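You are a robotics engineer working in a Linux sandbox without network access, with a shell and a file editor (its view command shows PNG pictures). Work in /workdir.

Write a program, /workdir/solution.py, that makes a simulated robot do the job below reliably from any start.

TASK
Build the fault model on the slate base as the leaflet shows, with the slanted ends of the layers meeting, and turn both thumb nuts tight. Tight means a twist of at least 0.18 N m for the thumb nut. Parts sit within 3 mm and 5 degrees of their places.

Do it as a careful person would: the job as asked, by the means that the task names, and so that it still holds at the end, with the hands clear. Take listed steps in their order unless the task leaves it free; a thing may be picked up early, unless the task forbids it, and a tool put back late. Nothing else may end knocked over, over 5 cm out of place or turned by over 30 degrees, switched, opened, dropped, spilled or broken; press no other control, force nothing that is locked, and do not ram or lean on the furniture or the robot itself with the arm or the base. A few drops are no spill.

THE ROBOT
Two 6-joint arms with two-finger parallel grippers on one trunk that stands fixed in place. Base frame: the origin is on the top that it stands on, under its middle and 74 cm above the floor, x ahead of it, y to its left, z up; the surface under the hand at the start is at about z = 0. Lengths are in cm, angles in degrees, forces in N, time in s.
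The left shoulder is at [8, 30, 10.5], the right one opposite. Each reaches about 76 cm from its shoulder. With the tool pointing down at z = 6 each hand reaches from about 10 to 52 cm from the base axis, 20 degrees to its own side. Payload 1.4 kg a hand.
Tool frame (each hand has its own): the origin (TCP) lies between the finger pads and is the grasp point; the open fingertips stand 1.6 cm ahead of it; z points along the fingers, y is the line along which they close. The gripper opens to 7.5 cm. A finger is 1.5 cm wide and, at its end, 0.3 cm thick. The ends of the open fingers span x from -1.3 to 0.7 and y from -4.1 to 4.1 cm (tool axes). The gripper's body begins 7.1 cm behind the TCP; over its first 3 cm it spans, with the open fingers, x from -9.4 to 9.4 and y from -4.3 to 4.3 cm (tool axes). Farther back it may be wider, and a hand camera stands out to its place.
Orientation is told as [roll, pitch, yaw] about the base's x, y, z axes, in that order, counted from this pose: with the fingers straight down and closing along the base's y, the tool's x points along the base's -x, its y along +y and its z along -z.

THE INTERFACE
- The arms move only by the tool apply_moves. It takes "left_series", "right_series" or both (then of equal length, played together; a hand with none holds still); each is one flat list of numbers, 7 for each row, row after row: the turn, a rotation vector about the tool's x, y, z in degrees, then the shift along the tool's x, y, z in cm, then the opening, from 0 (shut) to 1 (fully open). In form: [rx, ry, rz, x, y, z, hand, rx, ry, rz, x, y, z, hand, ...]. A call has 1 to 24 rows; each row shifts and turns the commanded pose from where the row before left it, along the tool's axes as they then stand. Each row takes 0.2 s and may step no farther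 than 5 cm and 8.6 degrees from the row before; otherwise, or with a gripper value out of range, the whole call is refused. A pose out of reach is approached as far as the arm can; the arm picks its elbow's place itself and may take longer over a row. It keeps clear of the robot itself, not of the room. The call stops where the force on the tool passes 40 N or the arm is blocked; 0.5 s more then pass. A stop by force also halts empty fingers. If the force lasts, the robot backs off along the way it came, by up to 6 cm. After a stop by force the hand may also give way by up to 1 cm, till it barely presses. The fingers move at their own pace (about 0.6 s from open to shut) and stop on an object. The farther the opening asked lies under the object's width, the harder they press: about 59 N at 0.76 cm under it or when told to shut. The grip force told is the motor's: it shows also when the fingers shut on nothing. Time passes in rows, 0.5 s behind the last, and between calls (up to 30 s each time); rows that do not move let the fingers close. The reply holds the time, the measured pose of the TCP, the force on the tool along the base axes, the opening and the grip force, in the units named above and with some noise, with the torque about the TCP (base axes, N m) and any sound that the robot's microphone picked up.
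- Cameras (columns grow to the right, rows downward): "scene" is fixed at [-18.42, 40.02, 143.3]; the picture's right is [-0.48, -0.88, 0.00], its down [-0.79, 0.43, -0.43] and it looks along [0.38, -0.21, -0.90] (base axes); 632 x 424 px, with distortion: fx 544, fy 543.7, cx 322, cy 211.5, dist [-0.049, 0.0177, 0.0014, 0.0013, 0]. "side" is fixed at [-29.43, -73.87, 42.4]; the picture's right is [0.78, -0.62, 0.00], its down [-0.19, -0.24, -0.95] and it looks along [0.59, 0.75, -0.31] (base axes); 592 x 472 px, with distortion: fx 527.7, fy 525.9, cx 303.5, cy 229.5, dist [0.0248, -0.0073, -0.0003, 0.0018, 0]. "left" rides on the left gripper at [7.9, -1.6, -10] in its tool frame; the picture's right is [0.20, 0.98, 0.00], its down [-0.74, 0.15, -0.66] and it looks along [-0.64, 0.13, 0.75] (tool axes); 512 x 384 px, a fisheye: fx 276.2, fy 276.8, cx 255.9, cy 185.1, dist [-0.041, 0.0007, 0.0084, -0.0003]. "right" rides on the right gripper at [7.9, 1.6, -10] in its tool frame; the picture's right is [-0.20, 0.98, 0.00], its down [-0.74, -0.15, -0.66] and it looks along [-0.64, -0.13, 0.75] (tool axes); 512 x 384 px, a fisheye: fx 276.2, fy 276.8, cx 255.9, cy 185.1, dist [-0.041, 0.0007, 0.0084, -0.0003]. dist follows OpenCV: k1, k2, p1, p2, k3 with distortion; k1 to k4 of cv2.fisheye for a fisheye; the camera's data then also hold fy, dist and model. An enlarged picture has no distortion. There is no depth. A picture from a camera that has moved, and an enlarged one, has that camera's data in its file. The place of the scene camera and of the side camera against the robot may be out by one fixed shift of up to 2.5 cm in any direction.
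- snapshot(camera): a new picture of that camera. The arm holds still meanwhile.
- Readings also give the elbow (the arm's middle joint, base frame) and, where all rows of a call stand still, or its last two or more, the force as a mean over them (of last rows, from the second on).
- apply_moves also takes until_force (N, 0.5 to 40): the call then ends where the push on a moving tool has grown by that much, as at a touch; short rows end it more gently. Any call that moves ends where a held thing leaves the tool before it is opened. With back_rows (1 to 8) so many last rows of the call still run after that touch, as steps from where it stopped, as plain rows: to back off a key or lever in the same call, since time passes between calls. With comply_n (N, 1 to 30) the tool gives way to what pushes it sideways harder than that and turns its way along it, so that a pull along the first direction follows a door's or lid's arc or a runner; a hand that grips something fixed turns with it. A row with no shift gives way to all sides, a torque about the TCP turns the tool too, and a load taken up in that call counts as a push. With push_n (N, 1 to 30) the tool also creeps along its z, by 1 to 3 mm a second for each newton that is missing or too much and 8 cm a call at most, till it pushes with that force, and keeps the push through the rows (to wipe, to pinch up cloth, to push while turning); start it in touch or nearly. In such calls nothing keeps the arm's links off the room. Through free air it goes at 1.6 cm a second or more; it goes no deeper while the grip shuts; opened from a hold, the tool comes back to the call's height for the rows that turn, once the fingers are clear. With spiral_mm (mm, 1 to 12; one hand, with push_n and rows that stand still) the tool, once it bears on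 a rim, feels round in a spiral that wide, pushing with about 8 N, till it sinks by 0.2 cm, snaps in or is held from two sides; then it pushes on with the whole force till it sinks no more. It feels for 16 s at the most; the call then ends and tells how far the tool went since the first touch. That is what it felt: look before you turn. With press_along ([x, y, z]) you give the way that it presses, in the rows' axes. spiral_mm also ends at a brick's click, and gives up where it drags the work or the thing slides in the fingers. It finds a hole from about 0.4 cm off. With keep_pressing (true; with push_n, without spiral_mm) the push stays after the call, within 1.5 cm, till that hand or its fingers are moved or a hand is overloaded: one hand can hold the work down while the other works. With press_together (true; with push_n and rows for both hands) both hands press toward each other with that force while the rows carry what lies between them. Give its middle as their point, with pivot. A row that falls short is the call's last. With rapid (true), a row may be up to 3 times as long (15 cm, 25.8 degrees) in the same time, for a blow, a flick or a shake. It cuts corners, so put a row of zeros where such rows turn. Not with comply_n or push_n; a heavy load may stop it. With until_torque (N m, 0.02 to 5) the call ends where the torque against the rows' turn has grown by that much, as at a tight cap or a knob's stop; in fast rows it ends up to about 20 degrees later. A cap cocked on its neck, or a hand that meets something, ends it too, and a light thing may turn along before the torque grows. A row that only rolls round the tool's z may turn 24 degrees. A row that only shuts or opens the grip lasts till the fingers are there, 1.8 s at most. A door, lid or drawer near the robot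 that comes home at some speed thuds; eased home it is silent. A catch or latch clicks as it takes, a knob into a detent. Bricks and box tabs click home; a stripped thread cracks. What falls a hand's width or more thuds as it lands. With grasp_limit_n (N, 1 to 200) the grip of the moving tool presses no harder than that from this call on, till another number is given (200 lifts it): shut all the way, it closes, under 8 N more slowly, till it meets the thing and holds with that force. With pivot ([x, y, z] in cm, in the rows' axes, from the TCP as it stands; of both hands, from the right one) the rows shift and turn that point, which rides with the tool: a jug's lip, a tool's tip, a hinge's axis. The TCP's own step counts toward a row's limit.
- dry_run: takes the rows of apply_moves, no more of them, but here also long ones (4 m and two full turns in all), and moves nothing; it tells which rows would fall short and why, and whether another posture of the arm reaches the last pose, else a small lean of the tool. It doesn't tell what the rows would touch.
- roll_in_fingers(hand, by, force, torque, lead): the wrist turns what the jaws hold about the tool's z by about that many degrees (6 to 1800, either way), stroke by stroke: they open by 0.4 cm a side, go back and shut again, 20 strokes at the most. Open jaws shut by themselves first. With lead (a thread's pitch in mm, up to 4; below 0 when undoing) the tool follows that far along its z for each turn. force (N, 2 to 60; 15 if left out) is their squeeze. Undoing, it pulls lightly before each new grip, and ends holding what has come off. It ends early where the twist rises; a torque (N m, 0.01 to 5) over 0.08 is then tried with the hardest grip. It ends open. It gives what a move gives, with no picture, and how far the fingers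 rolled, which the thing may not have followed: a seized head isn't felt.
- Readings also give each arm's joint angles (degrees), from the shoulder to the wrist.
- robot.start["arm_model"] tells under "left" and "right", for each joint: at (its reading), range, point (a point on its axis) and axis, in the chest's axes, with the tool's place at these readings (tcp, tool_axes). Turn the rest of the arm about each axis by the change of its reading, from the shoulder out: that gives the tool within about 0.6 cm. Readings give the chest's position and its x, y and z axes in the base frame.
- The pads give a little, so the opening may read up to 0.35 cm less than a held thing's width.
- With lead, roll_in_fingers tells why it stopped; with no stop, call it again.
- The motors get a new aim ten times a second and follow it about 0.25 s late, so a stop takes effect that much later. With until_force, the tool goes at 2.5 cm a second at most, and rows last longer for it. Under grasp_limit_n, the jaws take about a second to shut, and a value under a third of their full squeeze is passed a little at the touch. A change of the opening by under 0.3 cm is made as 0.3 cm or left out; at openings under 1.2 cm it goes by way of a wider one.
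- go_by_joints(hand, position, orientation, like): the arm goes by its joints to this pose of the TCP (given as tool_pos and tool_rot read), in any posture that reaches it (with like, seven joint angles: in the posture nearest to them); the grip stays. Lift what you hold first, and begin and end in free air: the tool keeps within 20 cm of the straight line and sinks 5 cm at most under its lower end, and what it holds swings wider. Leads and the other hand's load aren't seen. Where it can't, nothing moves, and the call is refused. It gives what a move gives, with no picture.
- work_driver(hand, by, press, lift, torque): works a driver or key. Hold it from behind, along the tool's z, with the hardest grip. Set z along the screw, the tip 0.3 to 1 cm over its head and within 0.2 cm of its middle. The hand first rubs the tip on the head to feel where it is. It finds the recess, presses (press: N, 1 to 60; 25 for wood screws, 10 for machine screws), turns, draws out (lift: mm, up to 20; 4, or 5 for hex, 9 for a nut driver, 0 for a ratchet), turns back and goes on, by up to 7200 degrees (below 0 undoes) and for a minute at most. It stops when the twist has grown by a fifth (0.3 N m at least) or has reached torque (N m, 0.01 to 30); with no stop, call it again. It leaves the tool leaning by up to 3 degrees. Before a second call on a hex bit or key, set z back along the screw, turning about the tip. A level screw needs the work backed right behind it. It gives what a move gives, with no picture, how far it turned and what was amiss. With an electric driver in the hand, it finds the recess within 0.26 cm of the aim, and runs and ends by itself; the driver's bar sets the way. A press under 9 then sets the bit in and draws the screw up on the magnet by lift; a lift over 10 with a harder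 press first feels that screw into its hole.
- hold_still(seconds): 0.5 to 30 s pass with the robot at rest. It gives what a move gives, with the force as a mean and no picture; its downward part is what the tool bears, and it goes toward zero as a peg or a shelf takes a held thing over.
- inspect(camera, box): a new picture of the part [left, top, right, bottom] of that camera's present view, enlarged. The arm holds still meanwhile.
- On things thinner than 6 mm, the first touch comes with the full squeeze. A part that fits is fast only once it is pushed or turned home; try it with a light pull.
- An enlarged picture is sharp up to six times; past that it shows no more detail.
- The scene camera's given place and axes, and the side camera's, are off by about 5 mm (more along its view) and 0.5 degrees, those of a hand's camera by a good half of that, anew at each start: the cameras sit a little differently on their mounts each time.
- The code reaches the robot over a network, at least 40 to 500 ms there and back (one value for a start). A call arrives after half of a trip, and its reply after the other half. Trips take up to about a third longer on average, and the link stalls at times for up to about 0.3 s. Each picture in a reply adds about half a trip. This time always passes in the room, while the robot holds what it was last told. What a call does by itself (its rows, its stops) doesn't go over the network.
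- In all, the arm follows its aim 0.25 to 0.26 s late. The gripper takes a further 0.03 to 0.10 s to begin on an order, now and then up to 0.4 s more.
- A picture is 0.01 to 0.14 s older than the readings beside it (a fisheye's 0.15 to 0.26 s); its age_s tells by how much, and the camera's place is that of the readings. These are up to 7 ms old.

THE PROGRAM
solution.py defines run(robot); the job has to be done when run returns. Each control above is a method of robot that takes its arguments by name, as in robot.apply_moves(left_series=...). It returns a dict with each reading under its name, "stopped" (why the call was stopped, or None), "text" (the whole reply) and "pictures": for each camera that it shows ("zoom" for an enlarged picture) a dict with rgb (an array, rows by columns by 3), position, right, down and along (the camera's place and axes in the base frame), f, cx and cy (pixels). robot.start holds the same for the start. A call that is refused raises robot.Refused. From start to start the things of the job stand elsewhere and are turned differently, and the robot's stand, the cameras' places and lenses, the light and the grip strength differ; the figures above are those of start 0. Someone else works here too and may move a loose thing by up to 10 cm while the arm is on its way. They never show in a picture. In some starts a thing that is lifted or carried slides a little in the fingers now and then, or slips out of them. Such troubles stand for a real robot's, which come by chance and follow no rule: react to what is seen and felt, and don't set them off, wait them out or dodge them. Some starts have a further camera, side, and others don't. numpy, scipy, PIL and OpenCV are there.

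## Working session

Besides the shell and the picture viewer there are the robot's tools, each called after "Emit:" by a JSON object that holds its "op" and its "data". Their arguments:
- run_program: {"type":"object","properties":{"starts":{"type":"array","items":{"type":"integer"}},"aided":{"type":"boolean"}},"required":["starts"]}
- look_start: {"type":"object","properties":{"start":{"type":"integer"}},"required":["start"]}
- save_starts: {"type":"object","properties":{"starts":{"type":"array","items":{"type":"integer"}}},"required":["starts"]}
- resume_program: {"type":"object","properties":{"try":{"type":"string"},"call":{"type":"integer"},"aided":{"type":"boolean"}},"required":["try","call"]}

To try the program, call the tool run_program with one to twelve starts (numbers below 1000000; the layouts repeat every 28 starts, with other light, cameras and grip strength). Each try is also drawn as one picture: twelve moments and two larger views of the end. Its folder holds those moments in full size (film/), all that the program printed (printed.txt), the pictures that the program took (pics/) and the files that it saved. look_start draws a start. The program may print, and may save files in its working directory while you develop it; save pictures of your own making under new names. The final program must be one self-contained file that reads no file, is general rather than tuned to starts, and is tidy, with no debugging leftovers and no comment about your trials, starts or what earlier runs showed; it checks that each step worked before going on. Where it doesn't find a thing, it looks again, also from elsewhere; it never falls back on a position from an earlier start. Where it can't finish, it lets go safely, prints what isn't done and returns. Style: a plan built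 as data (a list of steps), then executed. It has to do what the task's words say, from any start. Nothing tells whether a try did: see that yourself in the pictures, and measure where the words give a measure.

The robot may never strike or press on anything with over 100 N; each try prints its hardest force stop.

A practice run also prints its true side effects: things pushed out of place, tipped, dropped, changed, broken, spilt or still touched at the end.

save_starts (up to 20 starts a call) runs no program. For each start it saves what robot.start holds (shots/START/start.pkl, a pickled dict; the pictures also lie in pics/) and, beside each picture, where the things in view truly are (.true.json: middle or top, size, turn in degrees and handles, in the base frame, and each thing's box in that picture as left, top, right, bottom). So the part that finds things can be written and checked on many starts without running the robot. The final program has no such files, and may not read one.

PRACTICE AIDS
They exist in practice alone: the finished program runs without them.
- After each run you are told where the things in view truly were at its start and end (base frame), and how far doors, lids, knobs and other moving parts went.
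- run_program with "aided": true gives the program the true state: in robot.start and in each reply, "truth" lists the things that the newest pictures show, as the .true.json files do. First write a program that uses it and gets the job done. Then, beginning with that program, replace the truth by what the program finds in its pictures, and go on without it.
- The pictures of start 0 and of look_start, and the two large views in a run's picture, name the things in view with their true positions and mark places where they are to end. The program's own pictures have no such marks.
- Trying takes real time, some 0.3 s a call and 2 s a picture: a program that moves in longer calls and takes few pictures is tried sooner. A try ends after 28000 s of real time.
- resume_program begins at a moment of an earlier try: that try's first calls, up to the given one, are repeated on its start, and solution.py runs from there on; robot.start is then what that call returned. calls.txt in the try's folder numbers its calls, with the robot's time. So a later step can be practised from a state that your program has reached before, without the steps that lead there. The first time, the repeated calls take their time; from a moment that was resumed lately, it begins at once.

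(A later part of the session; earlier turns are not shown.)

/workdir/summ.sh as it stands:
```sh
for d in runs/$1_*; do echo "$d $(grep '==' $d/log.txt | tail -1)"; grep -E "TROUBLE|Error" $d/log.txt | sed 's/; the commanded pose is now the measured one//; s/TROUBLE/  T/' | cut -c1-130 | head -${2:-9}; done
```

```bash
cd /workdir && chmod +x *.sh; ./summ.sh 024 14
```

```text
runs/024_start84 == take the hands clear 0 1669.0 real 3583
  T 564.5 the fingers missed the right red layer
  T 1265.2 the left arm was stopped: out of reach
  T 1314.4 the rod's end is not where it was
  T 1364.6 the rod's end is not where it was
  T 1437.3 the rod's end is not where it was
runs/024_start85 == take the hands clear 0 1611.8 real 2640
runs/024_start86 == take the hands clear 0 1518.9 real 2709
  T 1028.7 the rod's end is not where it was
  T 1084.9 the rod's end is not where it was
runs/024_start87 == let go 0 2059.0 real 3045
  T 1061.4 the rod's end is not where it was
  T 1070.4 the left arm was stopped: stopped in row 21 (left hand): the held thing left the tool
  T 1236.0 the thumb nut is not where it was
  T 1388.7 not found: thumb nut
  T 1559.7 not found: thumb nut
  T 1721.9 not found: thumb nut
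  T 1888.5 not found: thumb nut
  T 2056.7 not found: thumb nut
runs/024_start88 == let go 0 982.6 real 1212
  T 545.1 the right black layer is not where it was
  T 601.5 the right black layer is not where it was
  T 804.9 not found: right black layer
  T 830.2 the right black layer is not where it was
  T 857.9 the right black layer is not where it was
  T 929.3 the right black layer is not where it was
  T 955.2 the right black layer is not where it was
  T 981.3 the right black layer is not where it was
runs/024_start89 == take the hands clear 0 1390.7 real 2407
runs/024_start90 == let go 0 977.8 real 1170
  T 142.2 the left arm was stopped: stopped in row 5 (left hand): the held thing left the tool
  T 267.3 the left black layer is not where it was
  T 417.3 the left hand is held up
  T 632.6 the right arm was stopped: out of reach
  T 769.8 the right arm was stopped: out of reach
  T 940.2 the right arm is too short for a move
  T 954.3 the right green layer is out of reach
  T 957.9 the right green layer is out of reach
  T 961.5 the right green layer is out of reach
  T 965.2 the right green layer is out of reach
  T 968.8 the right green layer is out of reach
  T 972.4 the right green layer is out of reach
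  T 975.9 the right green layer is out of reach
runs/024_start91 == take the hands clear 0 1371.3 real 2646
  T 113.1 the left pink layer is not where it was
runs/024_start92 == let go 0 790.4 real 1022
  T 755.3 the right cream layer is out of reach
  T 768.2 the right cream layer is out of reach
  T 771.5 the right cream layer is out of reach
  T 775.0 the right cream layer is out of reach
  T 778.4 the right cream layer is out of reach
  T 781.9 the right cream layer is out of reach
  T 785.2 the right cream layer is out of reach
  T 788.6 the right cream layer is out of reach
runs/024_start93 == let go 0 1132.3 real 1267
  T 336.1 the left arm was stopped: out of reach
  T 582.7 the right arm was stopped: stopped in row 8 (right hand): the held thing left the tool
  T 1010.3 the right arm was stopped: stopped in row 6 (right hand): the held thing left the tool
  T 1027.4 the right yellow layer is not where it was
  T 1043.9 the right yellow layer is not where it was
  T 1061.6 the right yellow layer is not where it was
  T 1079.1 the right yellow layer is not where it was
  T 1096.7 the right yellow layer is not where it was
  T 1113.2 the right yellow layer is not where it was
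  T 1130.7 the right yellow layer is not where it was
runs/024_start94 == let go 0 685.1 real 757
  T 153.4 the right arm was stopped: out of reach
  T 644.2 the right red layer is out of reach
  T 655.6 the right red layer is out of reach
  T 660.0 the right red layer is out of reach
  T 664.6 the right red layer is out of reach
  T 669.0 the right red layer is out of reach
  T 673.5 the right red layer is out of reach
  T 678.1 the right red layer is out of reach
  T 682.5 the right red layer is out of reach
runs/024_start95 == let go 0 1799.3 real 3082
  T 1353.8 the rod's end is not where it was
  T 1436.3 the rod's end is not where it was
  T 1523.0 the rod's end is not where it was
  T 1576.0 the rod's end is not where it was
  T 1631.0 the rod's end is not where it was
  T 1686.7 the rod's end is not where it was
  T 1740.7 the rod's end is not where it was
  T 1797.2 the rod's end is not where it was
```

```bash
cd /workdir && ls runs/024_start95 | grep -v fit_ | tr '\n' ' '; grep -n -A28 "== screw the right thumb nut tight 0" runs/024_start95/log.txt | cut -c1-170; grep -B3 "TROUBLE.*rod's end" runs/024_start{84,86,87,95}/log.txt | grep "slate base"
```

```text
calls.txt film.png log.txt printed.txt room01.pkl room02.pkl room03.pkl room04.pkl room05.pkl room06.pkl room07.pkl room08.pkl room09.pkl room10.pkl room11.pkl room12.pkl room13.pkl room14.pkl room15.pkl room16.pkl room17.pkl room18.pkl room19.pkl room20.pkl room21.pkl room22.pkl room23.pkl room24.pkl room25.pkl room26.pkl solution.py 515:== screw the right thumb nut tight 0 1322.9 real 2276
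516-      fit 109 right thumb nut 0.84 43
517-      fit 110 right thumb nut 0.85 39
518-   in hand [-0.28 -0.12 -0.   -0.   -0.    0.12] opening 2.47
519-      fit 111 right slate base 0.85 64
520-   base local [ 0.02 -0.03  0.02 -0.02  0.01  0.05]
521-      fit 111 right thumb nut 0.76 39
522-      fit 112 right thumb nut 0.9 93
523-PRINT Trouble with the step to screw the right thumb nut tight: the rod's end is not where it was
524-TROUBLE 1353.8 the rod's end is not where it was
525-saved room19.pkl t 1355.8
526-== screw the right thumb nut tight 1 1355.8 real 2321
527-   missing []
528-      fit 113 right thumb nut 0.86 39
529-      fit 114 right thumb nut 0.85 40
530-      fit 114 right slate base 0.79 37
531-      fit 115 right thumb nut 0.87 39
532-   in hand [ 0.07 -0.22  0.    0.05 -0.32  0.16] opening 2.5
533-      fit 116 right slate base 0.82 65
534-   base local [ 0.02 -0.02 -0.01 -0.03  0.01  0.03]
535-      fit 116 right thumb nut 0.82 39
536-      fit 117 right thumb nut 0.9 94
537-      fit 117 right slate base 0.92 14
538-   rod [36.5  -1.83 13.4 ] [36.5  -1.83 13.4 ] [36.51 -1.65 13.4 ] swing 70 -70
539-   feel 0.9 [0.04 0.04 0.84] [-1.7, -1.0, 3.0]
540-   feel 0.9 [ 0.07 -0.01  0.85] [-1.9, -1.9, 0.0]
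541-   feel 0.9 [0.02 0.05 0.81] [-2.5, -1.9, -0.1]
542-   feel 0.9 [0.03 0.08 0.82] [-2.9, -3.2, -0.3]
543-   feel 0.9 [0.08 0.01 0.81] [-2.2, -1.2, 0.3]
runs/024_start84/log.txt-      fit 122 left slate base 0.43 9
```

```bash
cd /workdir && cat src/c_shapes.py src/d_fit.py
```

```text
# ---------------------------------------------------------------- the kit
# The base's frame lies on the table under its middle, x along the rods, the label toward -y.
# A layer's frame lies on its underside at the inner hole, x toward its square end.

SLATE_TOP = 2.2
SLATE_OUTLINE = ((13.46, 5.945, 0.2), (13.435, 5.915, 2.15))
INNER_ROD, OUTER_ROD = 5.2, 9.0
INNER_TOP, OUTER_TOP = 13.4, 12.6
ROD_RADIUS = 0.29
WIDTH = 4.6
SQUARE_END = 5.3
HOLE_RADIUS = 0.375
SLANT = math.tan(math.radians(25))
FAULT_GAP = 0.08
THICKNESS = {"pink": 2.4, "red": 1.6, "black": 1.3, "blue": 1.6, "cream": 2.0, "yellow": 2.4, "green": 1.3}
STACKS = {-1: ("pink", "red", "black", "blue", "cream", "green"),
          1: ("red", "black", "blue", "cream", "yellow", "green")}
MODEL_TOP = SLATE_TOP + sum(THICKNESS[colour] for colour in STACKS[1])
NUT_RADIUS, NUT_FACE, NUT_HOLE, NUT_BOSS, NUT_HEIGHT = 1.3, 1.18, 0.325, 0.52, 1.45
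FINGER_REACH, FINGER_HALF = 1.6, 0.65


def grasp_pose(along, lift, lean, way=1):
    """The tool's pose in a thing's frame, with the fingertips at along and lift.

    The camera is on the side of way * x, and the hand leans toward it.
    """
    return (shift(along, 0, lift + FINGER_HALF * abs(math.sin(math.radians(lean)))) @ turn(z=90 + 90 * way)
            @ pose(DOWN) @ turn(y=-lean) @ shift(z=-FINGER_REACH))


class Solid:
    """The convex hull of some points."""

    def __init__(self, corners):
        self.corners = np.array(corners, float)
        self.planes = np.unique(np.round(ConvexHull(self.corners).equations, 5) + 0.0, axis=0)

    def height(self, points):
        """How far points lie outside the nearest face; below zero inside."""
        return (points @ self.planes[:, :3].T + self.planes[:, 3]).max(-1)

    def hides(self, eye, points, grow=0.0):
        start = self.planes[:, :3] @ eye + self.planes[:, 3] - grow
        slope = (points - eye) @ self.planes[:, :3].T
        slope = np.where(np.abs(slope) < 1e-9, 1e-9, slope)
        t = -start / slope
        enter = np.where(slope < 0, t, 0).max(1)
        return enter < np.where(slope > 0, t, 1).min(1)

    def edges(self):
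        on = np.abs(self.corners @ self.planes[:, :3].T + self.planes[:, 3]) < 1e-3
        pairs = itertools.combinations(range(len(self.corners)), 2)
        return [(self.corners[i], self.corners[j], self.planes[on[i] & on[j]])
                for i, j in pairs if (on[i] & on[j]).sum() == 2]


def box(x, y, z):
    return Solid(list(itertools.product(x, y, z)))


def line_marks(a, b, step, weight=1.0):
    """Rows of point, direction and weight along a straight edge."""
    a, b = np.asarray(a, float), np.asarray(b, float)
    length = np.linalg.norm(b - a)
    n = max(1, int(length / step))
    t = (np.arange(n)[:, None] + 0.75) / (n + 0.5)
    return np.hstack([a + t * (b - a), np.tile(np.r_[(b - a) / length, weight], (n, 1))])


def arc_marks(centre, radius, n, weight=1.0, middle=0.0, span=2 * np.pi):
    a = middle + span * ((np.arange(n) + 0.5) / n - 0.5)
    c, s, o = np.cos(a), np.sin(a), np.zeros(n)
    return np.c_[centre[0] + radius * c, centre[1] + radius * s, centre[2] + o, -s, c, o, o + weight]


def flank_marks(eye, x, lower, upper, step, weight=1.0):
    """Both outlines of an upright cone or cylinder; lower and upper are (radius, height)."""
    toward = math.atan2(eye[1], eye[0] - x)
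    half = math.acos(min(0.9, lower[0] / max(math.hypot(eye[1], eye[0] - x), 1e-6)))
    return [line_marks(*[(x + r * math.cos(a), r * math.sin(a), z) for r, z in (lower, upper)], step, weight)
            for a in (toward - half, toward + half)]


def dots(xs, ys, z):
    return np.array([(x, y, z) for x in xs for y in ys], float)


def border(x0, x1, y, z):
    """Points round a level rectangle."""
    return np.vstack([dots(np.linspace(x0 + 1, x1 - 1, 6), (-y, y), z), dots((x0, x1), np.linspace(1 - y, y - 1, 4), z)])


class Shape:
    """How a thing is searched for.

    By colour: it has tints, and points inside and around its face; it needs a share of bare table around it and
    a share of itself in sight; pitch, headings and ways_round are the poses to try.
    By its edges: marks gives points on them; clear is the share of them that a good fit finds; those at an x
    below telling tell it from its likes.
    """

    bare, in_sight, pitch, headings, ways_round = 0.35, 0.8, 0.8, range(-90, 90, 10), (0,)
    clear, telling, has_ends = 0.55, math.inf, True


class Block(Shape):
    """A flat-faced thing."""

    def __init__(self, solid):
        self.solid, self.solids = solid, [solid]
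        self.edges = solid.edges()
        points = np.vstack([solid.corners] + [line_marks(a, b, 1.5)[:, :3] for a, b, _ in self.edges])
        self.balls = np.c_[points, np.zeros(len(points))]

    def outline(self, eye, step):
        marks = []
        for a, b, planes in self.edges:
            facing = (planes[:, :3] @ eye + planes[:, 3]) / np.linalg.norm(eye - (a + b) / 2)
            if facing.max() > 0.04:
                marks.append(line_marks(a, b, step, 0.6 if facing.min() > 0.04 else 1.0))
        return marks


class Layer(Block):
    """One stratum; side is -1 for the leaflet's left block and 1 for its right one."""

    clear, ways_round = 0.7, (0, 180)
    width, apertures = WIDTH, (7.2, 6.0)

    def __init__(self, side, level):
        self.side, self.level, self.colour = side, level, STACKS[side][level]
        self.name = "%s %s layer" % ("left" if side < 0 else "right", self.colour)
        self.top = THICKNESS[self.colour]
        self.floor = SLATE_TOP + sum(THICKNESS[colour] for colour in STACKS[side][:level])
        middle = (SLATE_TOP + MODEL_TOP) / 2
        ends = [FAULT_GAP - INNER_ROD + side * SLANT * (middle - self.floor - z) for z in (0, self.top)]
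        profile = [(ends[0], 0), (ends[1], self.top), (SQUARE_END, self.top), (SQUARE_END, 0)]
        super().__init__(Solid([(x, y, z) for x, z in profile for y in (-WIDTH / 2, WIDTH / 2)]))
        self.ends = ends  # dev
        self.tints, self.telling = (self.colour,), max(ends) + 0.01
        self.inside = dots(np.linspace(max(ends) + 0.5, SQUARE_END - 0.5, 6), (-1.7, -0.9, 0.9, 1.7), self.top)
        self.around = border(min(ends) - 1, SQUARE_END + 1, WIDTH / 2 + 1, self.top / 2)
        self.middle = np.array([(min(ends) + SQUARE_END) / 2, 0, self.top / 2])
        self.seat = flat(side * INNER_ROD, 0, 0 if side > 0 else 180, self.floor)

    def carrying_grasps(self):
        return [grasp_pose(self.middle[0] + way * along, self.top / 5, lean, way)
                for along in (0, 2, -2) for lean in (15, 0, 30, 45, -15, -30) for way in (1, -1)]

    def holes(self, eye):
        z = self.top if eye[2] > self.top else 0.0
        return [arc_marks((x, 0, z), HOLE_RADIUS, 12, 1.5) for x in (0, OUTER_ROD - INNER_ROD)]

    def marks(self, eye, step):
        return np.vstack(self.outline(eye, step) + self.holes(eye))


class Base(Block):
    """The slate with its four rods."""

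    name, tints = "slate base", ("black",)
    in_sight, pitch = 0.6, 1.5
    haunt = box((22, 90), (-36, 36), (0, INNER_TOP + 0.2))
    inside = np.vstack([border(-12.3, 12.3, 4.8, SLATE_TOP), border(-11.3, 11.3, 3.6, SLATE_TOP)])
    around = border(-14.8, 14.8, 7.3, SLATE_TOP / 2)
    middle = np.array([0, 0, SLATE_TOP / 2])

    def __init__(self):
        super().__init__(Solid([(u * x, v * y, z) for x, y, z in SLATE_OUTLINE for u in (-1, 1) for v in (-1, 1)]))
        self.solids += [box((side * x - 0.3, side * x + 0.3), (-0.3, 0.3), (0, top)) for side in (-1, 1)
                        for x, top in ((INNER_ROD, INNER_TOP), (OUTER_ROD, OUTER_TOP))]

    def rods(self, eye, step):
        marks = []
        for x, top, cone, tip in ((INNER_ROD, INNER_TOP, 0.1, 0.2), (OUTER_ROD, OUTER_TOP, 0.45, 0.13)):
            for side in (-1, 1):
                marks += flank_marks(eye, side * x, (ROD_RADIUS, SLATE_TOP), (ROD_RADIUS, top - cone), step, 0.5)
                away = math.atan2(-eye[1], side * x - eye[0])
                marks.append(arc_marks((side * x, 0, top - 0.05), tip, 3, 1.0, away, 2.4))
                marks.append(arc_marks((side * x, 0, SLATE_TOP), ROD_RADIUS, 3, 0.7, away + np.pi, 2.4))
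        return marks

    def marks(self, eye, step):
        return np.vstack(self.outline(eye, step) + self.rods(eye, step))


class Stud(Shape):
    """The threaded end of an inner rod, in the base's frame."""

    has_ends = False

    def __init__(self, side):
        self.middle = np.array([side * INNER_ROD, 0, INNER_TOP])

    def marks(self, eye, step):
        x = self.middle[0]
        flanks = flank_marks(eye, x, (ROD_RADIUS, MODEL_TOP + 0.15), (ROD_RADIUS, INNER_TOP - 0.1), step / 1.5)
        return np.vstack(flanks + [arc_marks(self.middle, 0.2, 16)])


class Nut(Shape):
    """A knurled disc on a boss; its frame lies under the boss."""

    name, tints = "thumb nut", ("amber", "yellow", "cream")
    bare, in_sight, pitch, headings, has_ends = 0.7, 0.9, 0.5, (0,), False
    inside, around = (arc_marks((0, 0, z), radius, 10)[:, :3] for radius, z in ((0.8, NUT_HEIGHT), (2.2, 0.7)))
    top, clear, width, apertures = NUT_HEIGHT, 0.6, 2 * NUT_RADIUS, (5.0, 4.0)
    middle = np.array([0, 0, (NUT_BOSS + NUT_HEIGHT) / 2])

    def __init__(self):
        rims = np.vstack([arc_marks((0, 0, z), NUT_RADIUS, 12)[:, :3] for z in (0, NUT_HEIGHT)])
        self.solid = Solid(rims)
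        self.solids = [self.solid]
        self.balls = np.c_[rims, np.zeros(len(rims))]

    def carrying_grasps(self):
        return [turn(z=heading) @ grasp_pose(-0.1, 0.3, lean) for lean in (20, 0, 40, -20) for heading in range(0, 360, 30)]

    def marks(self, eye, step):
        toward, n = math.atan2(eye[1], eye[0]), int(np.clip(8 / step, 16, 60))
        face, hole = (0, 0, NUT_HEIGHT), arc_marks((0, 0, NUT_HEIGHT), NUT_HOLE, n // 2, 1.0)
        if step < 0.25:
            return np.vstack([arc_marks(face, NUT_FACE, n), hole, arc_marks((0, 0, NUT_BOSS), NUT_RADIUS - 0.06, n // 4, 0.3, toward, 2.4)])
        rim = (0, 0, NUT_HEIGHT - 0.07)
        marks = [hole, arc_marks(rim, NUT_RADIUS - 0.05, n // 2, 1.0, toward + np.pi, np.pi)]
        if np.hypot(*eye[:2]) > 0.15 * eye[2]:
            marks += flank_marks(eye, 0, (NUT_RADIUS, NUT_BOSS), (NUT_RADIUS, NUT_HEIGHT - 0.1), step)
        return np.vstack(marks + [arc_marks((0, 0, NUT_BOSS), NUT_RADIUS - 0.05, n // 2, 0.8, toward, 2.8)])


class Leaflet(Shape):
    """A board that leans back from its front edge, at -y."""

    name, tints = "leaflet", ("cream",)
    bare, in_sight, pitch, headings = 0.01, 0.45, 1.5, range(-120, -59, 4)
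    haunt = box((58, 90), (-55, 55), (0, 27))
    FACE = np.array([(-21, -9.65, 0), (21, -9.65, 0), (21, 4.5, 26.5), (-21, 4.5, 26.5)])
    middle = FACE.mean(0)

    def __init__(self):
        self.solid = Solid(np.vstack([self.FACE, [(-21, 9.65, 0), (21, 9.65, 0)]]))
        self.solids = [self.solid]
        rim = self.marks(None, 4.0)[:, :3] - self.middle
        self.inside, self.around = self.middle + 0.94 * rim, self.middle + 1.09 * rim

    def marks(self, eye, step):
        return np.vstack([line_marks(a, b, step) for a, b in zip(self.FACE, np.roll(self.FACE, 1, 0))])
# ---------------------------------------------------------------- fitting outlines to pictures


def nudge(d):
    """The pose of a small turn (degrees) and shift."""
    return pose(rot(d[:3]), d[3:])


def offset(A, B):
    D = inv(A) @ B
    return np.r_[rotvec(D), D[:3, 3]]


def adjoint(T):
    """Carries a small turn and shift out of frame T."""
    R, A = T[:3, :3], np.zeros((6, 6))
    A[:3, :3] = A[3:, 3:] = R
    A[3:, :3] = np.cross(np.eye(3), T[:3, 3]) @ R * (np.pi / 180)
    return A


def leeway(*deviations):
    """The covariance of independent turns about, and shifts along, a frame's axes."""
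    return np.diag(np.square(deviations))


def sample(image, pixels):
    pixels = np.asarray(pixels, np.float32)
    return cv2.remap(image, pixels[..., 0], pixels[..., 1], cv2.INTER_LINEAR, borderMode=cv2.BORDER_REPLICATE)


def in_picture(view, pixels, border=3):
    x, y = pixels[..., 0], pixels[..., 1]
    inside = (x > border) & (y > border) & (x < view.width - 1 - border) & (y < view.height - 1 - border)
    if view.model == "fisheye":
        inside &= np.hypot(x - view.width / 2, y - view.height / 2) < 0.53 * view.width
    return inside


def visible_marks(view, shape, T, blockers, spacing):
    """Marks on the edges of a shape at pose T (camera frame) that no blocker hides."""
    eye = inv(T)[:3, 3]
    step = spacing * np.linalg.norm(eye - shape.middle) / view.f[0]
    marks = shape.marks(eye, step)
    points = apply(T, marks[:, :3])
    keep = in_picture(view, view.pixels(points)) & (points[:, 2] > 1)
    for solid, at, grow in blockers:
        back = inv(at)
        keep &= ~solid.hides(back[:3, 3], apply(back, points), grow)
    return marks[keep]


def marks_in_view(view, marks, T):
    pixels = view.pixels(apply(T, marks[:, :3]))
    along = view.pixels(apply(T, marks[:, :3] + 0.02 * marks[:, 3:6])) - pixels
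    along /= np.maximum(np.linalg.norm(along, axis=1, keepdims=True), 1e-9)
    return pixels, along, along[:, ::-1] * (1, -1)


def find_steps(view, pixels, along, normal, reach, blur):
    """The steps in colour across each mark: their distances from it and their weights."""
    pad = int(4 * blur) + 2
    s = np.arange(-reach - pad, reach + pad + 0.1, 0.5)
    grid = pixels[:, None] + s[None, :, None] * normal[:, None]
    profile = np.mean([sample(view.levels, grid + t * blur * along[:, None]) for t in (-1.5, -0.5, 0.5, 1.5)], 0)
    sharp, broad = (ndimage.gaussian_filter1d(profile, k * blur, axis=1, order=1) * blur * n
                    for k, n in ((1.2, 5.0), (4.0, 10.0)))
    slope = np.linalg.norm(sharp, axis=2)
    left, mid, right = slope[:, :-2], slope[:, 1:-1], slope[:, 2:]
    peak = (mid > left) & (mid >= right) & (np.abs(s[1:-1]) <= reach)
    where = s[1:-1] + 0.25 * (left - right) / np.minimum(left - 2 * mid + right, -1e-6)
    sharp, broad = (np.linalg.norm(g / (profile + 30), axis=2)[:, 1:-1] for g in (sharp, broad))
    power = np.sqrt(sharp * np.minimum(broad, 2 * sharp)) * peak
    best = np.argsort(-power, axis=1)[:, :5]
    power = np.take_along_axis(power, best, 1)
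    return np.take_along_axis(where, best, 1) * (power > 0), power ** 2 / (power ** 2 + 0.12 ** 2)


class Fit:
    """A pose in the camera's frame, and what the picture tells about it; found is how well each mark met an edge.

    T respects the prior pose; free is where the picture alone would put it.
    """

    def __init__(self, T, free=None, information=None, marks=np.zeros((0, 7)), found=np.zeros(0)):
        self.T, self.free, self.information, self.marks, self.found = T, free, information, marks, found
        self.count, self.weights = len(marks), marks[:, 6] / (marks[:, 6].sum() + 1e-9)
        self.score = self.weights @ found

    def evidence(self, shape):
        """Above zero where the edges that tell a shape from its likes were found."""
        return (self.weights * (self.found - 0.45))[self.marks[:, 0] < shape.telling].sum()

    def merit(self, shape):
        return self.score + 2 * self.evidence(shape)


def fit_edges(view, shape, T, prior, covariance, reach, blockers, blur):
    """Move a shape from pose T (camera frame) till its edges lie on those in the picture."""
    stiff = np.linalg.inv(covariance)
    fine = 0.8 * blur
    widths = [max(fine, w) for w in (reach / 1.5, reach / 2.5, reach / 4.5)] + [1.3 * fine, fine]
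    for stage, width in enumerate(widths):
        marks = visible_marks(view, shape, T, blockers, 5 * blur)
        if len(marks) < 8:
            return Fit(T)
        pixels, along, normal = marks_in_view(view, marks, T)
        where, weight = find_steps(view, pixels, along, normal, max(reach if stage == 0 else 2.5 * width, 2.5), blur)
        J = np.stack([((view.pixels(apply(T @ nudge(d), marks[:, :3])) - pixels) * normal).sum(1) / 0.01
                      for d in 0.01 * np.eye(6)], 1)
        away, d = offset(prior, T), np.zeros(6)
        for _ in range(5):
            miss = where - (J @ d)[:, None]
            pull = weight * np.exp(-0.5 * (miss / width) ** 2)
            total = pull.sum(1)
            w = marks[:, 6] * total / (total + 0.3) / width ** 2
            information = J.T @ (J * w[:, None])
            aim = (pull * miss).sum(1) / np.maximum(total, 1e-9)
            d += np.linalg.solve(information + stiff, J.T @ (w * aim) - stiff @ (away + d))
        T = T @ nudge(d)
    found = (weight * np.exp(-0.5 * ((where - (J @ d)[:, None]) / (1.5 * fine)) ** 2)).max(1)
    free = T @ nudge(np.linalg.solve(information + leeway(*[0.3] * 3, *[1.0] * 3), stiff @ (away + d)))
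    return Fit(T, free, information, marks, found)


def edge_scores(view, marks, T, moves, blur):
    """How well the marks lie on edges for each move (camera frame) of the shape at pose T."""
    key = "tensor %.1f" % blur
    if not hasattr(view, key):
        smooth = cv2.GaussianBlur(np.log(view.levels + 30), (0, 0), blur)
        gx, gy = (cv2.Sobel(smooth, cv2.CV_32F, *d) * (0.3 * blur) for d in ((1, 0), (0, 1)))
        setattr(view, key, np.dstack([(gx * gx).sum(2), (gx * gy).sum(2), (gy * gy).sum(2)]))
    normal = marks_in_view(view, marks, T)[2]
    points = np.einsum("kij,nj->kni", moves[:, :3, :3], apply(T, marks[:, :3])) + moves[:, None, :3, 3]
    pixels = view.pixels(points)
    g = sample(getattr(view, key), pixels)
    nx, ny = normal.T
    across = g[..., 0] * nx * nx + 2 * g[..., 1] * nx * ny + g[..., 2] * ny * ny
    across = np.maximum(0, 3 * across - 2 * (g[..., 0] + g[..., 2]))
    return np.average(across / (across + 0.15 ** 2) * in_picture(view, pixels), axis=1, weights=marks[:, 6])


def search_edges(view, shape, T, span, swivel, blockers, blur, count=3):
    """The best few poses of a shape within span pixels and swivel degrees (about its z) of pose T."""
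    pitch = 2.0 * blur
    shifts = np.arange(-span, span + 0.1, pitch)
    centre = apply(T, shape.middle)
    right = np.cross((0, 1, 0), centre)
    right /= np.linalg.norm(right)
    down = np.cross(centre, right) / np.linalg.norm(centre)
    grid = np.stack(np.meshgrid(shifts, shifts, indexing="ij"), -1).reshape(-1, 2) / view.f[0]
    moves = np.tile(np.eye(4), (len(grid), 1, 1))
    moves[:, :3, :3] = Rotation.from_rotvec(grid[:, :1] * down + grid[:, 1:] * right).as_matrix()
    poses = [T @ shift(*shape.middle) @ turn(z=a) @ shift(*-shape.middle)
             for a in np.linspace(-swivel, swivel, 1 + 2 * int(np.ceil(swivel / 3.0)))]
    scores = np.zeros((len(poses), len(shifts), len(shifts)))
    for k, P in enumerate(poses):
        marks = visible_marks(view, shape, P, blockers, 8 * blur)
        if len(marks) >= 8:
            scores[k] = edge_scores(view, marks, P, moves, 1.6 * blur).reshape(scores.shape[1:])
    peaks = (scores * (scores == ndimage.maximum_filter(scores, 5))).ravel()
    return [moves[i % len(moves)] @ poses[i // len(moves)] for i in np.argsort(-peaks)[:count]]


def locate(view, shape, T, covariance, blockers=()):
    """The best fit of a shape that is expected at pose T (camera frame) with the given covariance."""
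    centre = apply(T, shape.middle)
    across = np.eye(3) - np.outer(centre, centre) / (centre @ centre)
    J = across @ T[:3, :3] @ adjoint(shift(*-shape.middle))[3:]
    scale = view.f[0] / np.linalg.norm(centre)
    span = 2.5 * scale * math.sqrt(np.linalg.eigvalsh(J @ covariance @ J.T)[-1])
    swivel = min(2.0 * math.sqrt(covariance[2, 2]), 15.0) if shape.has_ends else 0.0
    blur = view.blur
    starts = [(T, 2.5 * blur), (T, np.clip(span, 5 * blur, 9 * blur))]
    if span > 7 * blur or swivel > 3:
        starts += [(S, 6 * blur) for S in search_edges(view, shape, T, span, swivel, blockers, max(1.5 * blur, span / 24))]
    return max((fit_edges(view, shape, S, T, covariance, reach, blockers, blur) for S, reach in starts),
               key=lambda fit: fit.score)
```

```bash
cd /workdir && cat dev.py | head -50; sed -n 543,700p runs/024_start95/log.txt | grep -E "rod|nut at|==|slate base" | cut -c1-120 | head -50; python3 - <<'E'
import cv2,numpy as np
ims=[cv2.resize(cv2.imread('/workdir/runs/%s/fit_%03d.jpg'%(r,n)),(640,480)) for r,n in (('024_start95',111),('024_start95',112),('024_start95',116),('024_start95',117))]
cv2.imwrite('/tmp/a.png',np.vstack([np.hstack(ims[:2]),np.hstack(ims[2:])]))
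E
```

```text
import sys,json,glob,pickle,os
import numpy as np, cv2
from PIL import Image
np.set_printoptions(precision=2,suppress=True,linewidth=170)
def load_src(*files):
    g={}
    for f in files:
        exec(compile(open('/workdir/src/'+f).read(),f,'exec'),g)
    return g
def pic(path):
    path=path.replace('.png','').replace('.json','')
    p=json.load(open(path+'.json')); p['rgb']=np.array(Image.open(path+'.png').convert('RGB'))
    return p
def last(): return sorted(glob.glob('/workdir/runs/*'))[-1]
def crop(path,box,scale,out):
    im=Image.open(path).crop(box); im.resize((im.width*scale,im.height*scale),Image.BICUBIC).save(out)
def tile(ims,out,cols=2):
    w=max(i.shape[1] for i in ims);h=max(i.shape[0] for i in ims)
    M=np.zeros((h*((len(ims)+cols-1)//cols),w*cols,3),np.uint8)
    for k,i in enumerate(ims): M[(k//cols)*h:(k//cols)*h+i.shape[0],(k%cols)*w:(k%cols)*w+i.shape[1]]=i
    Image.fromarray(M).save(out)
def draw(view,fits,scale=1):
    im=cv2.resize(view.rgb,None,fx=scale,fy=scale,interpolation=cv2.INTER_CUBIC)
    for f in fits:
        if not f.count: continue
        px=view.pixels(f.marks[:,:3]@f.T[:3,:3].T+f.T[:3,3])
        for p,s in zip(px,f.found):
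            cv2.circle(im,tuple(int(round(v*16)) for v in ((p+0.5)*scale-0.5)),16,(0,255,0) if s>0.4 else (255,0,0),-1,cv2.LINE_AA,4)
    return im
def truth_parts(g,things):
    """[(shape, world pose)] from a truth list"""
    out=[]
    L=[g['Layer'](s,k) for s in(-1,1) for k in range(6)]
    for t in things:
        if t['name']=='slate base': out.append((g['Base'](),g['flat'](*t['centre'][:2],t['yaw'])))
        elif t['name'].endswith(' layer'):
            l=min([l for l in L if l.colour==t['name'].split()[0]],key=lambda l:abs(g['SQUARE_END']-min(l.ends)-t['size'][0]))
            out.append((l,g['flat'](*t['centre'][:2],t['yaw']+(180 if l.side<0 else 0),t['centre'][2])@g['shift'](*-l.middle)))
    return out
def truth(s):
    th={}
    for f in glob.glob(f'/workdir/shots/{s}/pics/*.true.json'):
        for t in json.load(open(f))['things']: th[(t['name'],tuple(t['centre']))]=t
    return list(th.values())
      fit 118 right slate base 0.7 115
PRINT Trouble with the step to screw the right thumb nut tight: the rod's end is not where it was
TROUBLE 1436.3 the rod's end is not where it was
== screw the right thumb nut tight 2 1438.3 real 2491
      fit 121 right slate base 0.82 37
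      fit 123 right slate base 0.84 64
      fit 124 right slate base 0.9 11
   rod [36.5  -1.83 13.4 ] [36.5  -1.83 13.4 ] [36.52 -1.66 13.4 ] swing 70 -70
      fit 125 right slate base 0.69 114
PRINT Trouble with the step to screw the right thumb nut tight: the rod's end is not where it was
TROUBLE 1523.0 the rod's end is not where it was
== screw the right thumb nut tight 3 1525.0 real 2683
      fit 128 right slate base 0.85 37
      fit 130 right slate base 0.83 64
PRINT Trouble with the step to screw the right thumb nut tight: the rod's end is not where it was
TROUBLE 1576.0 the rod's end is not where it was
== screw the right thumb nut tight 4 1578.2 real 2757
      fit 133 right slate base 0.82 37
      fit 135 right slate base 0.88 65
PRINT Trouble with the step to screw the right thumb nut tight: the rod's end is not where it was
TROUBLE 1631.0 the rod's end is not where it was
== screw the right thumb nut tight 5 1633.1 real 2833
      fit 138 right slate base 0.85 36
      fit 140 right slate base 0.84 64
PRINT Trouble with the step to screw the right thumb nut tight: the rod's end is not where it was
TROUBLE 1686.7 the rod's end is not where it was
== screw the right thumb nut tight 6 1688.7 real 2902
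      fit 143 right slate base 0.8 36
      fit 145 right slate base 0.84 65
PRINT Trouble with the step to screw the right thumb nut tight: the rod's end is not where it was
TROUBLE 1740.7 the rod's end is not where it was
== screw the right thumb nut tight 7 1742.7 real 2989
      fit 148 right slate base 0.79 37
      fit 150 right slate base 0.85 63
PRINT Trouble with the step to screw the right thumb nut tight: the rod's end is not where it was
TROUBLE 1797.2 the rod's end is not where it was
== let go 0 1799.3 real 3082
```

View /tmp/a.png

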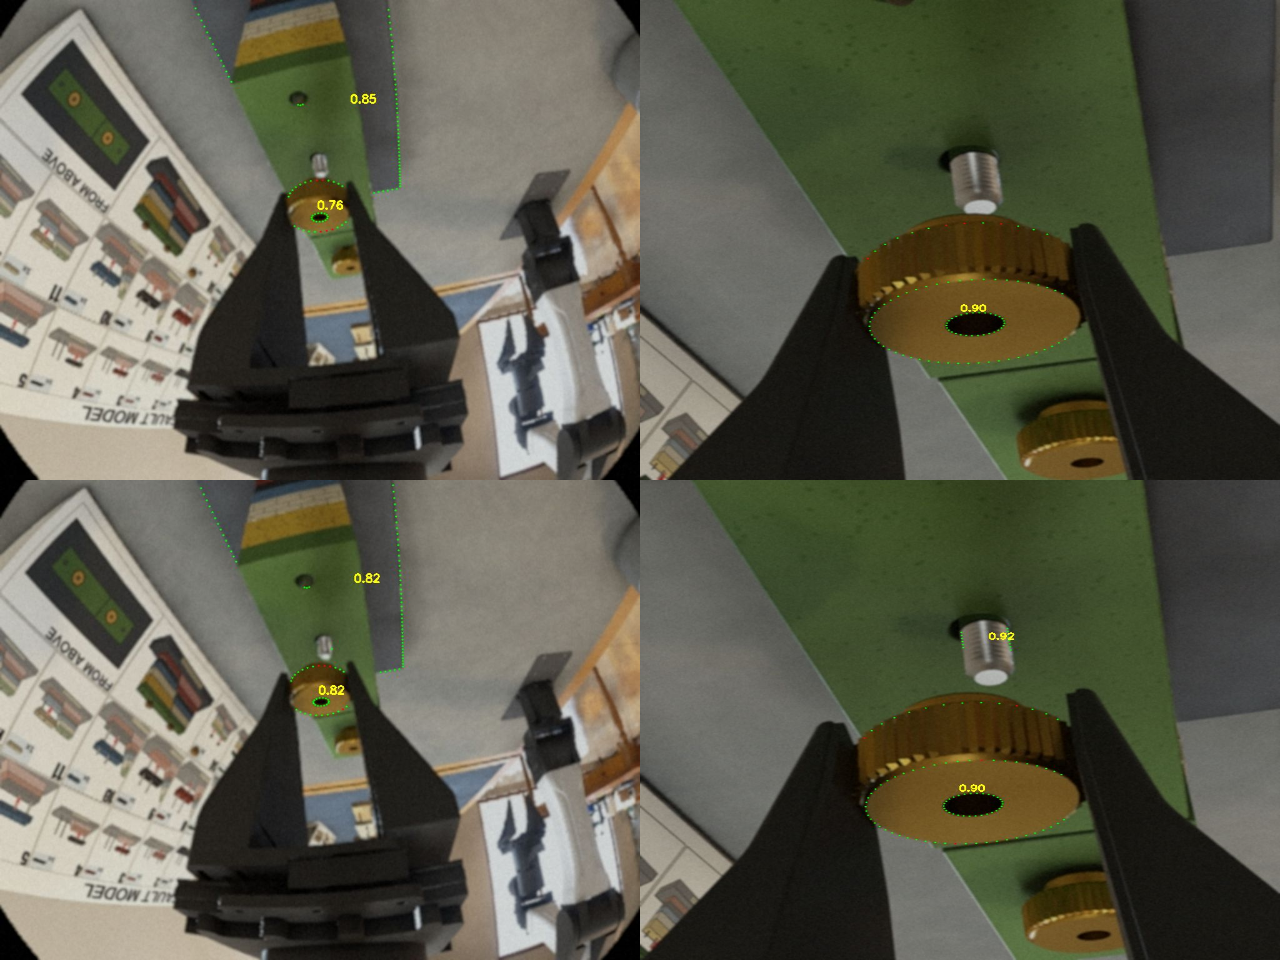

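```bash
cd /workdir && for s in 84 85 86 87 89 91 95; do echo "--- $s"; sed -n '/== screw the left thumb nut tight 0/,$p' runs/024_start$s/log.txt | grep -E -B1 "^   rod |feel|nut at|^==|TROUBLE" | grep -E "^   rod |feel|nut at|^==|TROUBLE|slate base" | awk '/feel/{n++; last=$0; if(n==1) first=$0; next} {if(n){print "   feel x" n, last; n=0}; print}' | sed 's/screw the //; s/ thumb nut tight//; s/13.4 //g' | cut -c1-110 | head -24; done
```

```text
--- 84
== left 0 1022.8 real 1413
      fit 104 left slate base 0.88 24
   rod [41.83  4.19 ] [41.79  4.18 13.44] [41.76  4.15 ] swing 60 -60
   feel x1    feel 0.9 [ 0.04 -0.    0.49] [2.0, -2.4, 3.0]
   nut at 12.902485435814985
== right 0 1244.3 real 2410
TROUBLE 1265.2 the left arm was stopped: out of reach
== right 1 1266.3 real 2432
TROUBLE 1314.4 the rod's end is not where it was
== right 2 1316.0 real 2510
TROUBLE 1364.6 the rod's end is not where it was
== right 3 1366.2 real 2577
      fit 127 left slate base 0.9 10
   rod [39.9  14.42 ] [39.9  14.42 ] [39.98 14.43 ] swing 80 -85
   feel x6    feel 0.9 [0.02 0.14 0.8 ] [0.2, -0.9, 3.8]
TROUBLE 1437.3 the rod's end is not where it was
== right 4 1438.9 real 2739
      fit 134 left slate base 0.96 11
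   rod [39.89 14.4  ] [39.89 14.4  ] [39.98 14.44 ] swing 80 -85
   feel x3    feel 0.9 [0.2  0.19 0.42] [1.3, -1.1, 3.1]
   nut at 12.906114540040127
== take the hands clear 0 1669.0 real 3583
--- 85
== left 0 1158.2 real 1284
      fit 101 right slate base 0.82 29
   rod [ 38.82 -11.81  ] [ 38.81 -11.88  13.45] [ 38.83 -11.86  ] swing 80 -80
   feel x1    feel 0.9 [0.03 0.04 0.44] [2.3, -0.5, 4.6]
   nut at 12.908362240061637
== right 0 1382.5 real 1991
      fit 110 right slate base 0.85 32
   rod [ 38.87 -22.22  ] [ 38.85 -22.28  13.45] [ 38.87 -22.27  ] swing 85 -85
   feel x1    feel 0.9 [0.04 0.   0.4 ] [2.3, -0.3, 5.7]
   nut at 12.901220233720647
== take the hands clear 0 1611.8 real 2640
--- 86
== left 0 981.8 real 1212
      fit 107 right slate base 0.9 18
   rod [ 31.46 -10.35  ] [ 31.46 -10.35  ] [ 31.5  -10.35  ] swing 85 -85
   feel x6    feel 0.9 [0.12 0.05 0.82] [0.6, -0.2, 4.5]
TROUBLE 1028.7 the rod's end is not where it was
== left 1 1030.4 real 1330
TROUBLE 1084.9 the rod's end is not where it was
== left 2 1086.5 real 1413
      fit 119 right slate base 0.89 20
   rod [ 31.47 -10.37  ] [ 31.47 -10.37  ] [ 31.49 -10.35  ] swing 85 -85
   feel x5    feel 0.9 [-0.01  0.17  0.33] [1.6, 0.4, 1.9]
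   nut at 12.94777330697684
== right 0 1321.7 real 2152
      fit 128 right slate base 0.9 32
   rod [ 33.07 -20.57  ] [ 33.06 -20.6   13.42] [ 33.05 -20.64  ] swing 85 -85
   feel x1    feel 0.9 [ 0.05 -0.01  0.45] [0.4, 0.0, 2.5]
   nut at 12.93978911565198
== take the hands clear 0 1518.9 real 2709
--- 87
== left 0 839.9 real 1090
      fit 100 left slate base 0.89 32
   rod [37.29  2.26 ] [37.25  2.25 13.43] [37.24  2.21 ] swing 65 -65
   feel x1    feel 0.9 [0.08 0.02 0.4 ] [-0.8, 0.0, 2.8]
   nut at 12.897527503166609
== right 0 1041.6 real 1714
TROUBLE 1061.4 the rod's end is not where it was
== right 1 1062.7 real 1750
TROUBLE 1070.4 the left arm was stopped: stopped in row 21 (left hand): the held thing left the tool; the comm
== right 2 1071.5 real 1770
TROUBLE 1236.0 the thumb nut is not where it was
== right 3 1237.2 real 1974
TROUBLE 1388.7 not found: thumb nut
== right 4 1391.0 real 2185
TROUBLE 1559.7 not found: thumb nut
== right 5 1562.0 real 2418
TROUBLE 1721.9 not found: thumb nut
== right 6 1724.2 real 2624
TROUBLE 1888.5 not found: thumb nut
== right 7 1891.0 real 2841
TROUBLE 2056.7 not found: thumb nut
== let go 0 2059.0 real 3045
--- 89
== left 0 981.8 real 1160
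      fit 107 left slate base 0.86 33
   rod [36.09 24.46 ] [36.06 24.41 13.45] [36.12 24.42 ] swing 80 -80
   feel x1    feel 0.9 [0.04 0.03 0.43] [-0.1, -1.1, 3.4]
   nut at 12.931000043620113
== right 0 1191.5 real 1825
      fit 116 left slate base 0.88 27
   rod [38.06 14.25 ] [38.02 14.22 13.44] [38.08 14.21 ] swing 75 -70
   feel x1    feel 0.9 [0.1  0.05 0.4 ] [1.6, -2.9, 2.7]
   nut at 12.915830149800398
== take the hands clear 0 1390.7 real 2407
--- 91
== left 0 950.0 real 1272
      fit 104 right slate base 0.95 16
   rod [35.14 -8.71 ] [35.14 -8.71 ] [35.21 -8.55 ] swing 80 -85
   feel x6    feel 0.9 [-0.02  0.05  0.8 ] [0.2, 0.3, 3.8]
      fit 106 right slate base 0.96 9
   rod [35.13 -8.53 ] [35.13 -8.53 ] [35.21 -8.55 ] swing 80 -85
   feel x6    feel 0.9 [0.14 0.07 0.44] [1.9, -0.3, 1.7]
   nut at 12.91620163889078
== right 0 1175.5 real 2093
      fit 115 right slate base 0.84 28
   rod [ 36.65 -18.77  ] [ 36.64 -18.82  13.45] [ 36.66 -18.85  ] swing 85 -85
   feel x1    feel 0.9 [-0.01 -0.02  0.49] [3.9, -0.7, 3.4]
   nut at 12.929421960952617
== take the hands clear 0 1371.3 real 2646
--- 95
== left 0 1051.0 real 1333
      fit 101 left slate base 0.94 18
   rod [35.85  8.72 ] [35.85  8.72 ] [36.    8.77 ] swing 80 -80
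   feel x6    feel 0.9 [0.05 0.07 0.75] [1.3, -0.6, 3.2]
      fit 103 left slate base 0.94 9
   rod [35.91  8.83 ] [35.91  8.83 ] [36.    8.77 ] swing 80 -80
   feel x6    feel 0.9 [ 0.24 -0.05  0.38] [0.4, -1.0, 0.9]
   nut at 12.903875410861627
== right 0 1322.9 real 2276
TROUBLE 1353.8 the rod's end is not where it was
== right 1 1355.8 real 2321
      fit 117 right slate base 0.92 14
   rod [36.5  -1.83 ] [36.5  -1.83 ] [36.51 -1.65 ] swing 70 -70
   feel x6    feel 0.9 [-0.    0.02  0.84] [1.3, 0.4, 4.3]
TROUBLE 1436.3 the rod's end is not where it was
== right 2 1438.3 real 2491
      fit 124 right slate base 0.9 11
   rod [36.5  -1.83 ] [36.5  -1.83 ] [36.52 -1.66 ] swing 70 -70
   feel x6    feel 0.9 [-0.    0.03  0.87] [0.7, 0.7, 2.7]
TROUBLE 1523.0 the rod's end is not where it was
== right 3 1525.0 real 2683
TROUBLE 1576.0 the rod's end is not where it was
== right 4 1578.2 real 2757
TROUBLE 1631.0 the rod's end is not where it was
```

```bash
cd /workdir && sed -n '/== put the right black layer on its rods 0/,/== put the right black layer on its rods 3/p' runs/024_start88/log.txt | grep -v "fit .* \(scene\)" | cut -c1-150 | awk '!/^      fit/ || /right black/' | head -70; grep -n "right black" runs/024_start88/log.txt | head -20
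```

```text
== put the right black layer on its rods 0 495.8 real 655
  bring right black layer left final [10.81 52.36  0.65] 173 -> [18.44 24.41] -137
      fit 67 left right black layer 0.85 108
      fit 68 left right black layer 0.91 100
   in hand [ 0.14 -0.5   0.05  0.01 -0.01  0.02] opening 4.52
      fit 69 right right black layer 0.55 128
PRINT Trouble with the step to put the right black layer on its rods: the right black layer is not where it was
TROUBLE 545.1 the right black layer is not where it was
saved room13.pkl t 546.4
== put the right black layer on its rods 1 546.4 real 706
    gone right cream layer 0.13923319
    candidate black layer 0.69 [16.8 24. ] 60
    identify right black layer 0.34/0.032 0.68/0.047
    candidate black layer 0.6 [ 1.6 80. ] 10
    identify right black layer 0.33/-0.050 0.34/-0.018
    candidate black layer 0.53 [20.8 24.8] -70
    identify right black layer 0.23/-0.058 0.24/-0.030
    candidate black layer 0.44 [15.2 20. ] 80
    identify right black layer 0.20/-0.070 0.18/-0.050
    candidate cream layer 0.94 [25.6 28.8] 50
    identify right cream layer 0.75/-0.024 0.87/0.077
   missing ['right black layer']
    candidate black layer 0.71 [16.8 24. ] 60
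    identify right black layer 0.36/-0.022 0.40/-0.015
    candidate black layer 0.62 [ 1.6 80. ] 10
    identify right black layer 0.32/-0.054 0.36/0.028
    candidate black layer 0.5 [20.8 24.8] -70
    identify right black layer 0.18/-0.057 0.17/-0.057
    candidate black layer 0.44 [15.2 20. ] 80
    identify right black layer 0.20/-0.070 0.19/-0.052
   missing ['right black layer']
    candidate black layer 0.78 [16.8 24.8] 40
      fit 79 left right black layer 0.44 98
    identify right black layer 0.44/0.043 0.41/-0.019
   missing ['right black layer']
    candidate black layer 0.66 [17.6 22.4] 30
    identify right black layer 0.68/-0.008 0.75/0.000
    candidate black layer 0.45 [32.  19.2] 80
    identify right black layer 0.23/-0.069 0.22/-0.069
    candidate black layer 0.41 [13.6 21.6] 0
    identify right black layer 0.30/-0.054 0.23/-0.041
   missing ['right black layer']
    candidate black layer 0.65 [17.6 21.6] 30
      fit 83 right right black layer 0.35 165
    identify right black layer 0.35/-0.001 0.38/-0.028
    candidate black layer 0.58 [17.6 27.2] 60
      fit 84 right right black layer 0.45 189
    identify right black layer 0.47/-0.049 0.45/-0.029
   missing ['right black layer']
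    candidate black layer 0.74 [16.8 23.2] 50
    identify right black layer 0.65/0.031 0.77/0.039
   missing []
      fit 86 right right black layer 0.58 114
PRINT Trouble with the step to put the right black layer on its rods: the right black layer is not where it was
TROUBLE 601.5 the right black layer is not where it was
saved room14.pkl t 602.8
== put the right black layer on its rods 2 602.8 real 774
    candidate black layer 0.69 [16.8 24. ] 60
    identify right black layer 0.34/-0.023 0.41/-0.015
    candidate black layer 0.62 [ 2.4 80. ] 10
    identify right black layer 0.37/-0.048 0.37/0.055
    candidate black layer 0.5 [20.8 24.8] -70
    identify right black layer 0.18/-0.057 0.22/-0.043
    candidate black layer 0.44 [15.2 20. ] 80
    identify right black layer 0.20/-0.069 0.19/-0.049
   missing ['right black layer']
    candidate black layer 0.7 [16.8 24. ] 60
    identify right black layer 0.39/-0.021 0.41/-0.014
    candidate black layer 0.62 [ 2.4 80. ] 10
    identify right black layer 0.39/-0.035 0.37/0.054
21:      fit 7 scene right black layer 0.32 86
22:    identify right black layer 0.29/-0.057 0.33/0.004 0.32/-0.021 0.32/0.059
47:   missing ['right black layer', 'thumb nut']
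130:      fit 30 scene right black layer 0.41 110
131:    identify right black layer 0.41/0.000 0.37/-0.029 0.42/-0.038 0.41/0.021
132:   missing ['right black layer', 'thumb nut']
134:      fit 31 left right black layer 0.89 129
135:    identify right black layer 0.73/0.000 0.61/-0.119 0.73/0.003 0.89/0.107
202:      fit 45 left right black layer 0.79 70
304:== put the right black layer on its rods 0 495.8 real 655
305:  bring right black layer left final [10.81 52.36  0.65] 173 -> [18.44 24.41] -137
306:      fit 67 left right black layer 0.85 108
308:      fit 68 left right black layer 0.91 100
310:      fit 69 right right black layer 0.55 128
311:PRINT Trouble with the step to put the right black layer on its rods: the right black layer is not where it was
312:TROUBLE 545.1 the right black layer is not where it was
314:== put the right black layer on its rods 1 546.4 real 706
317:      fit 70 scene right black layer 0.68 201
318:    identify right black layer 0.34/0.032 0.68/0.047
320:      fit 71 scene right black layer 0.34 112
```

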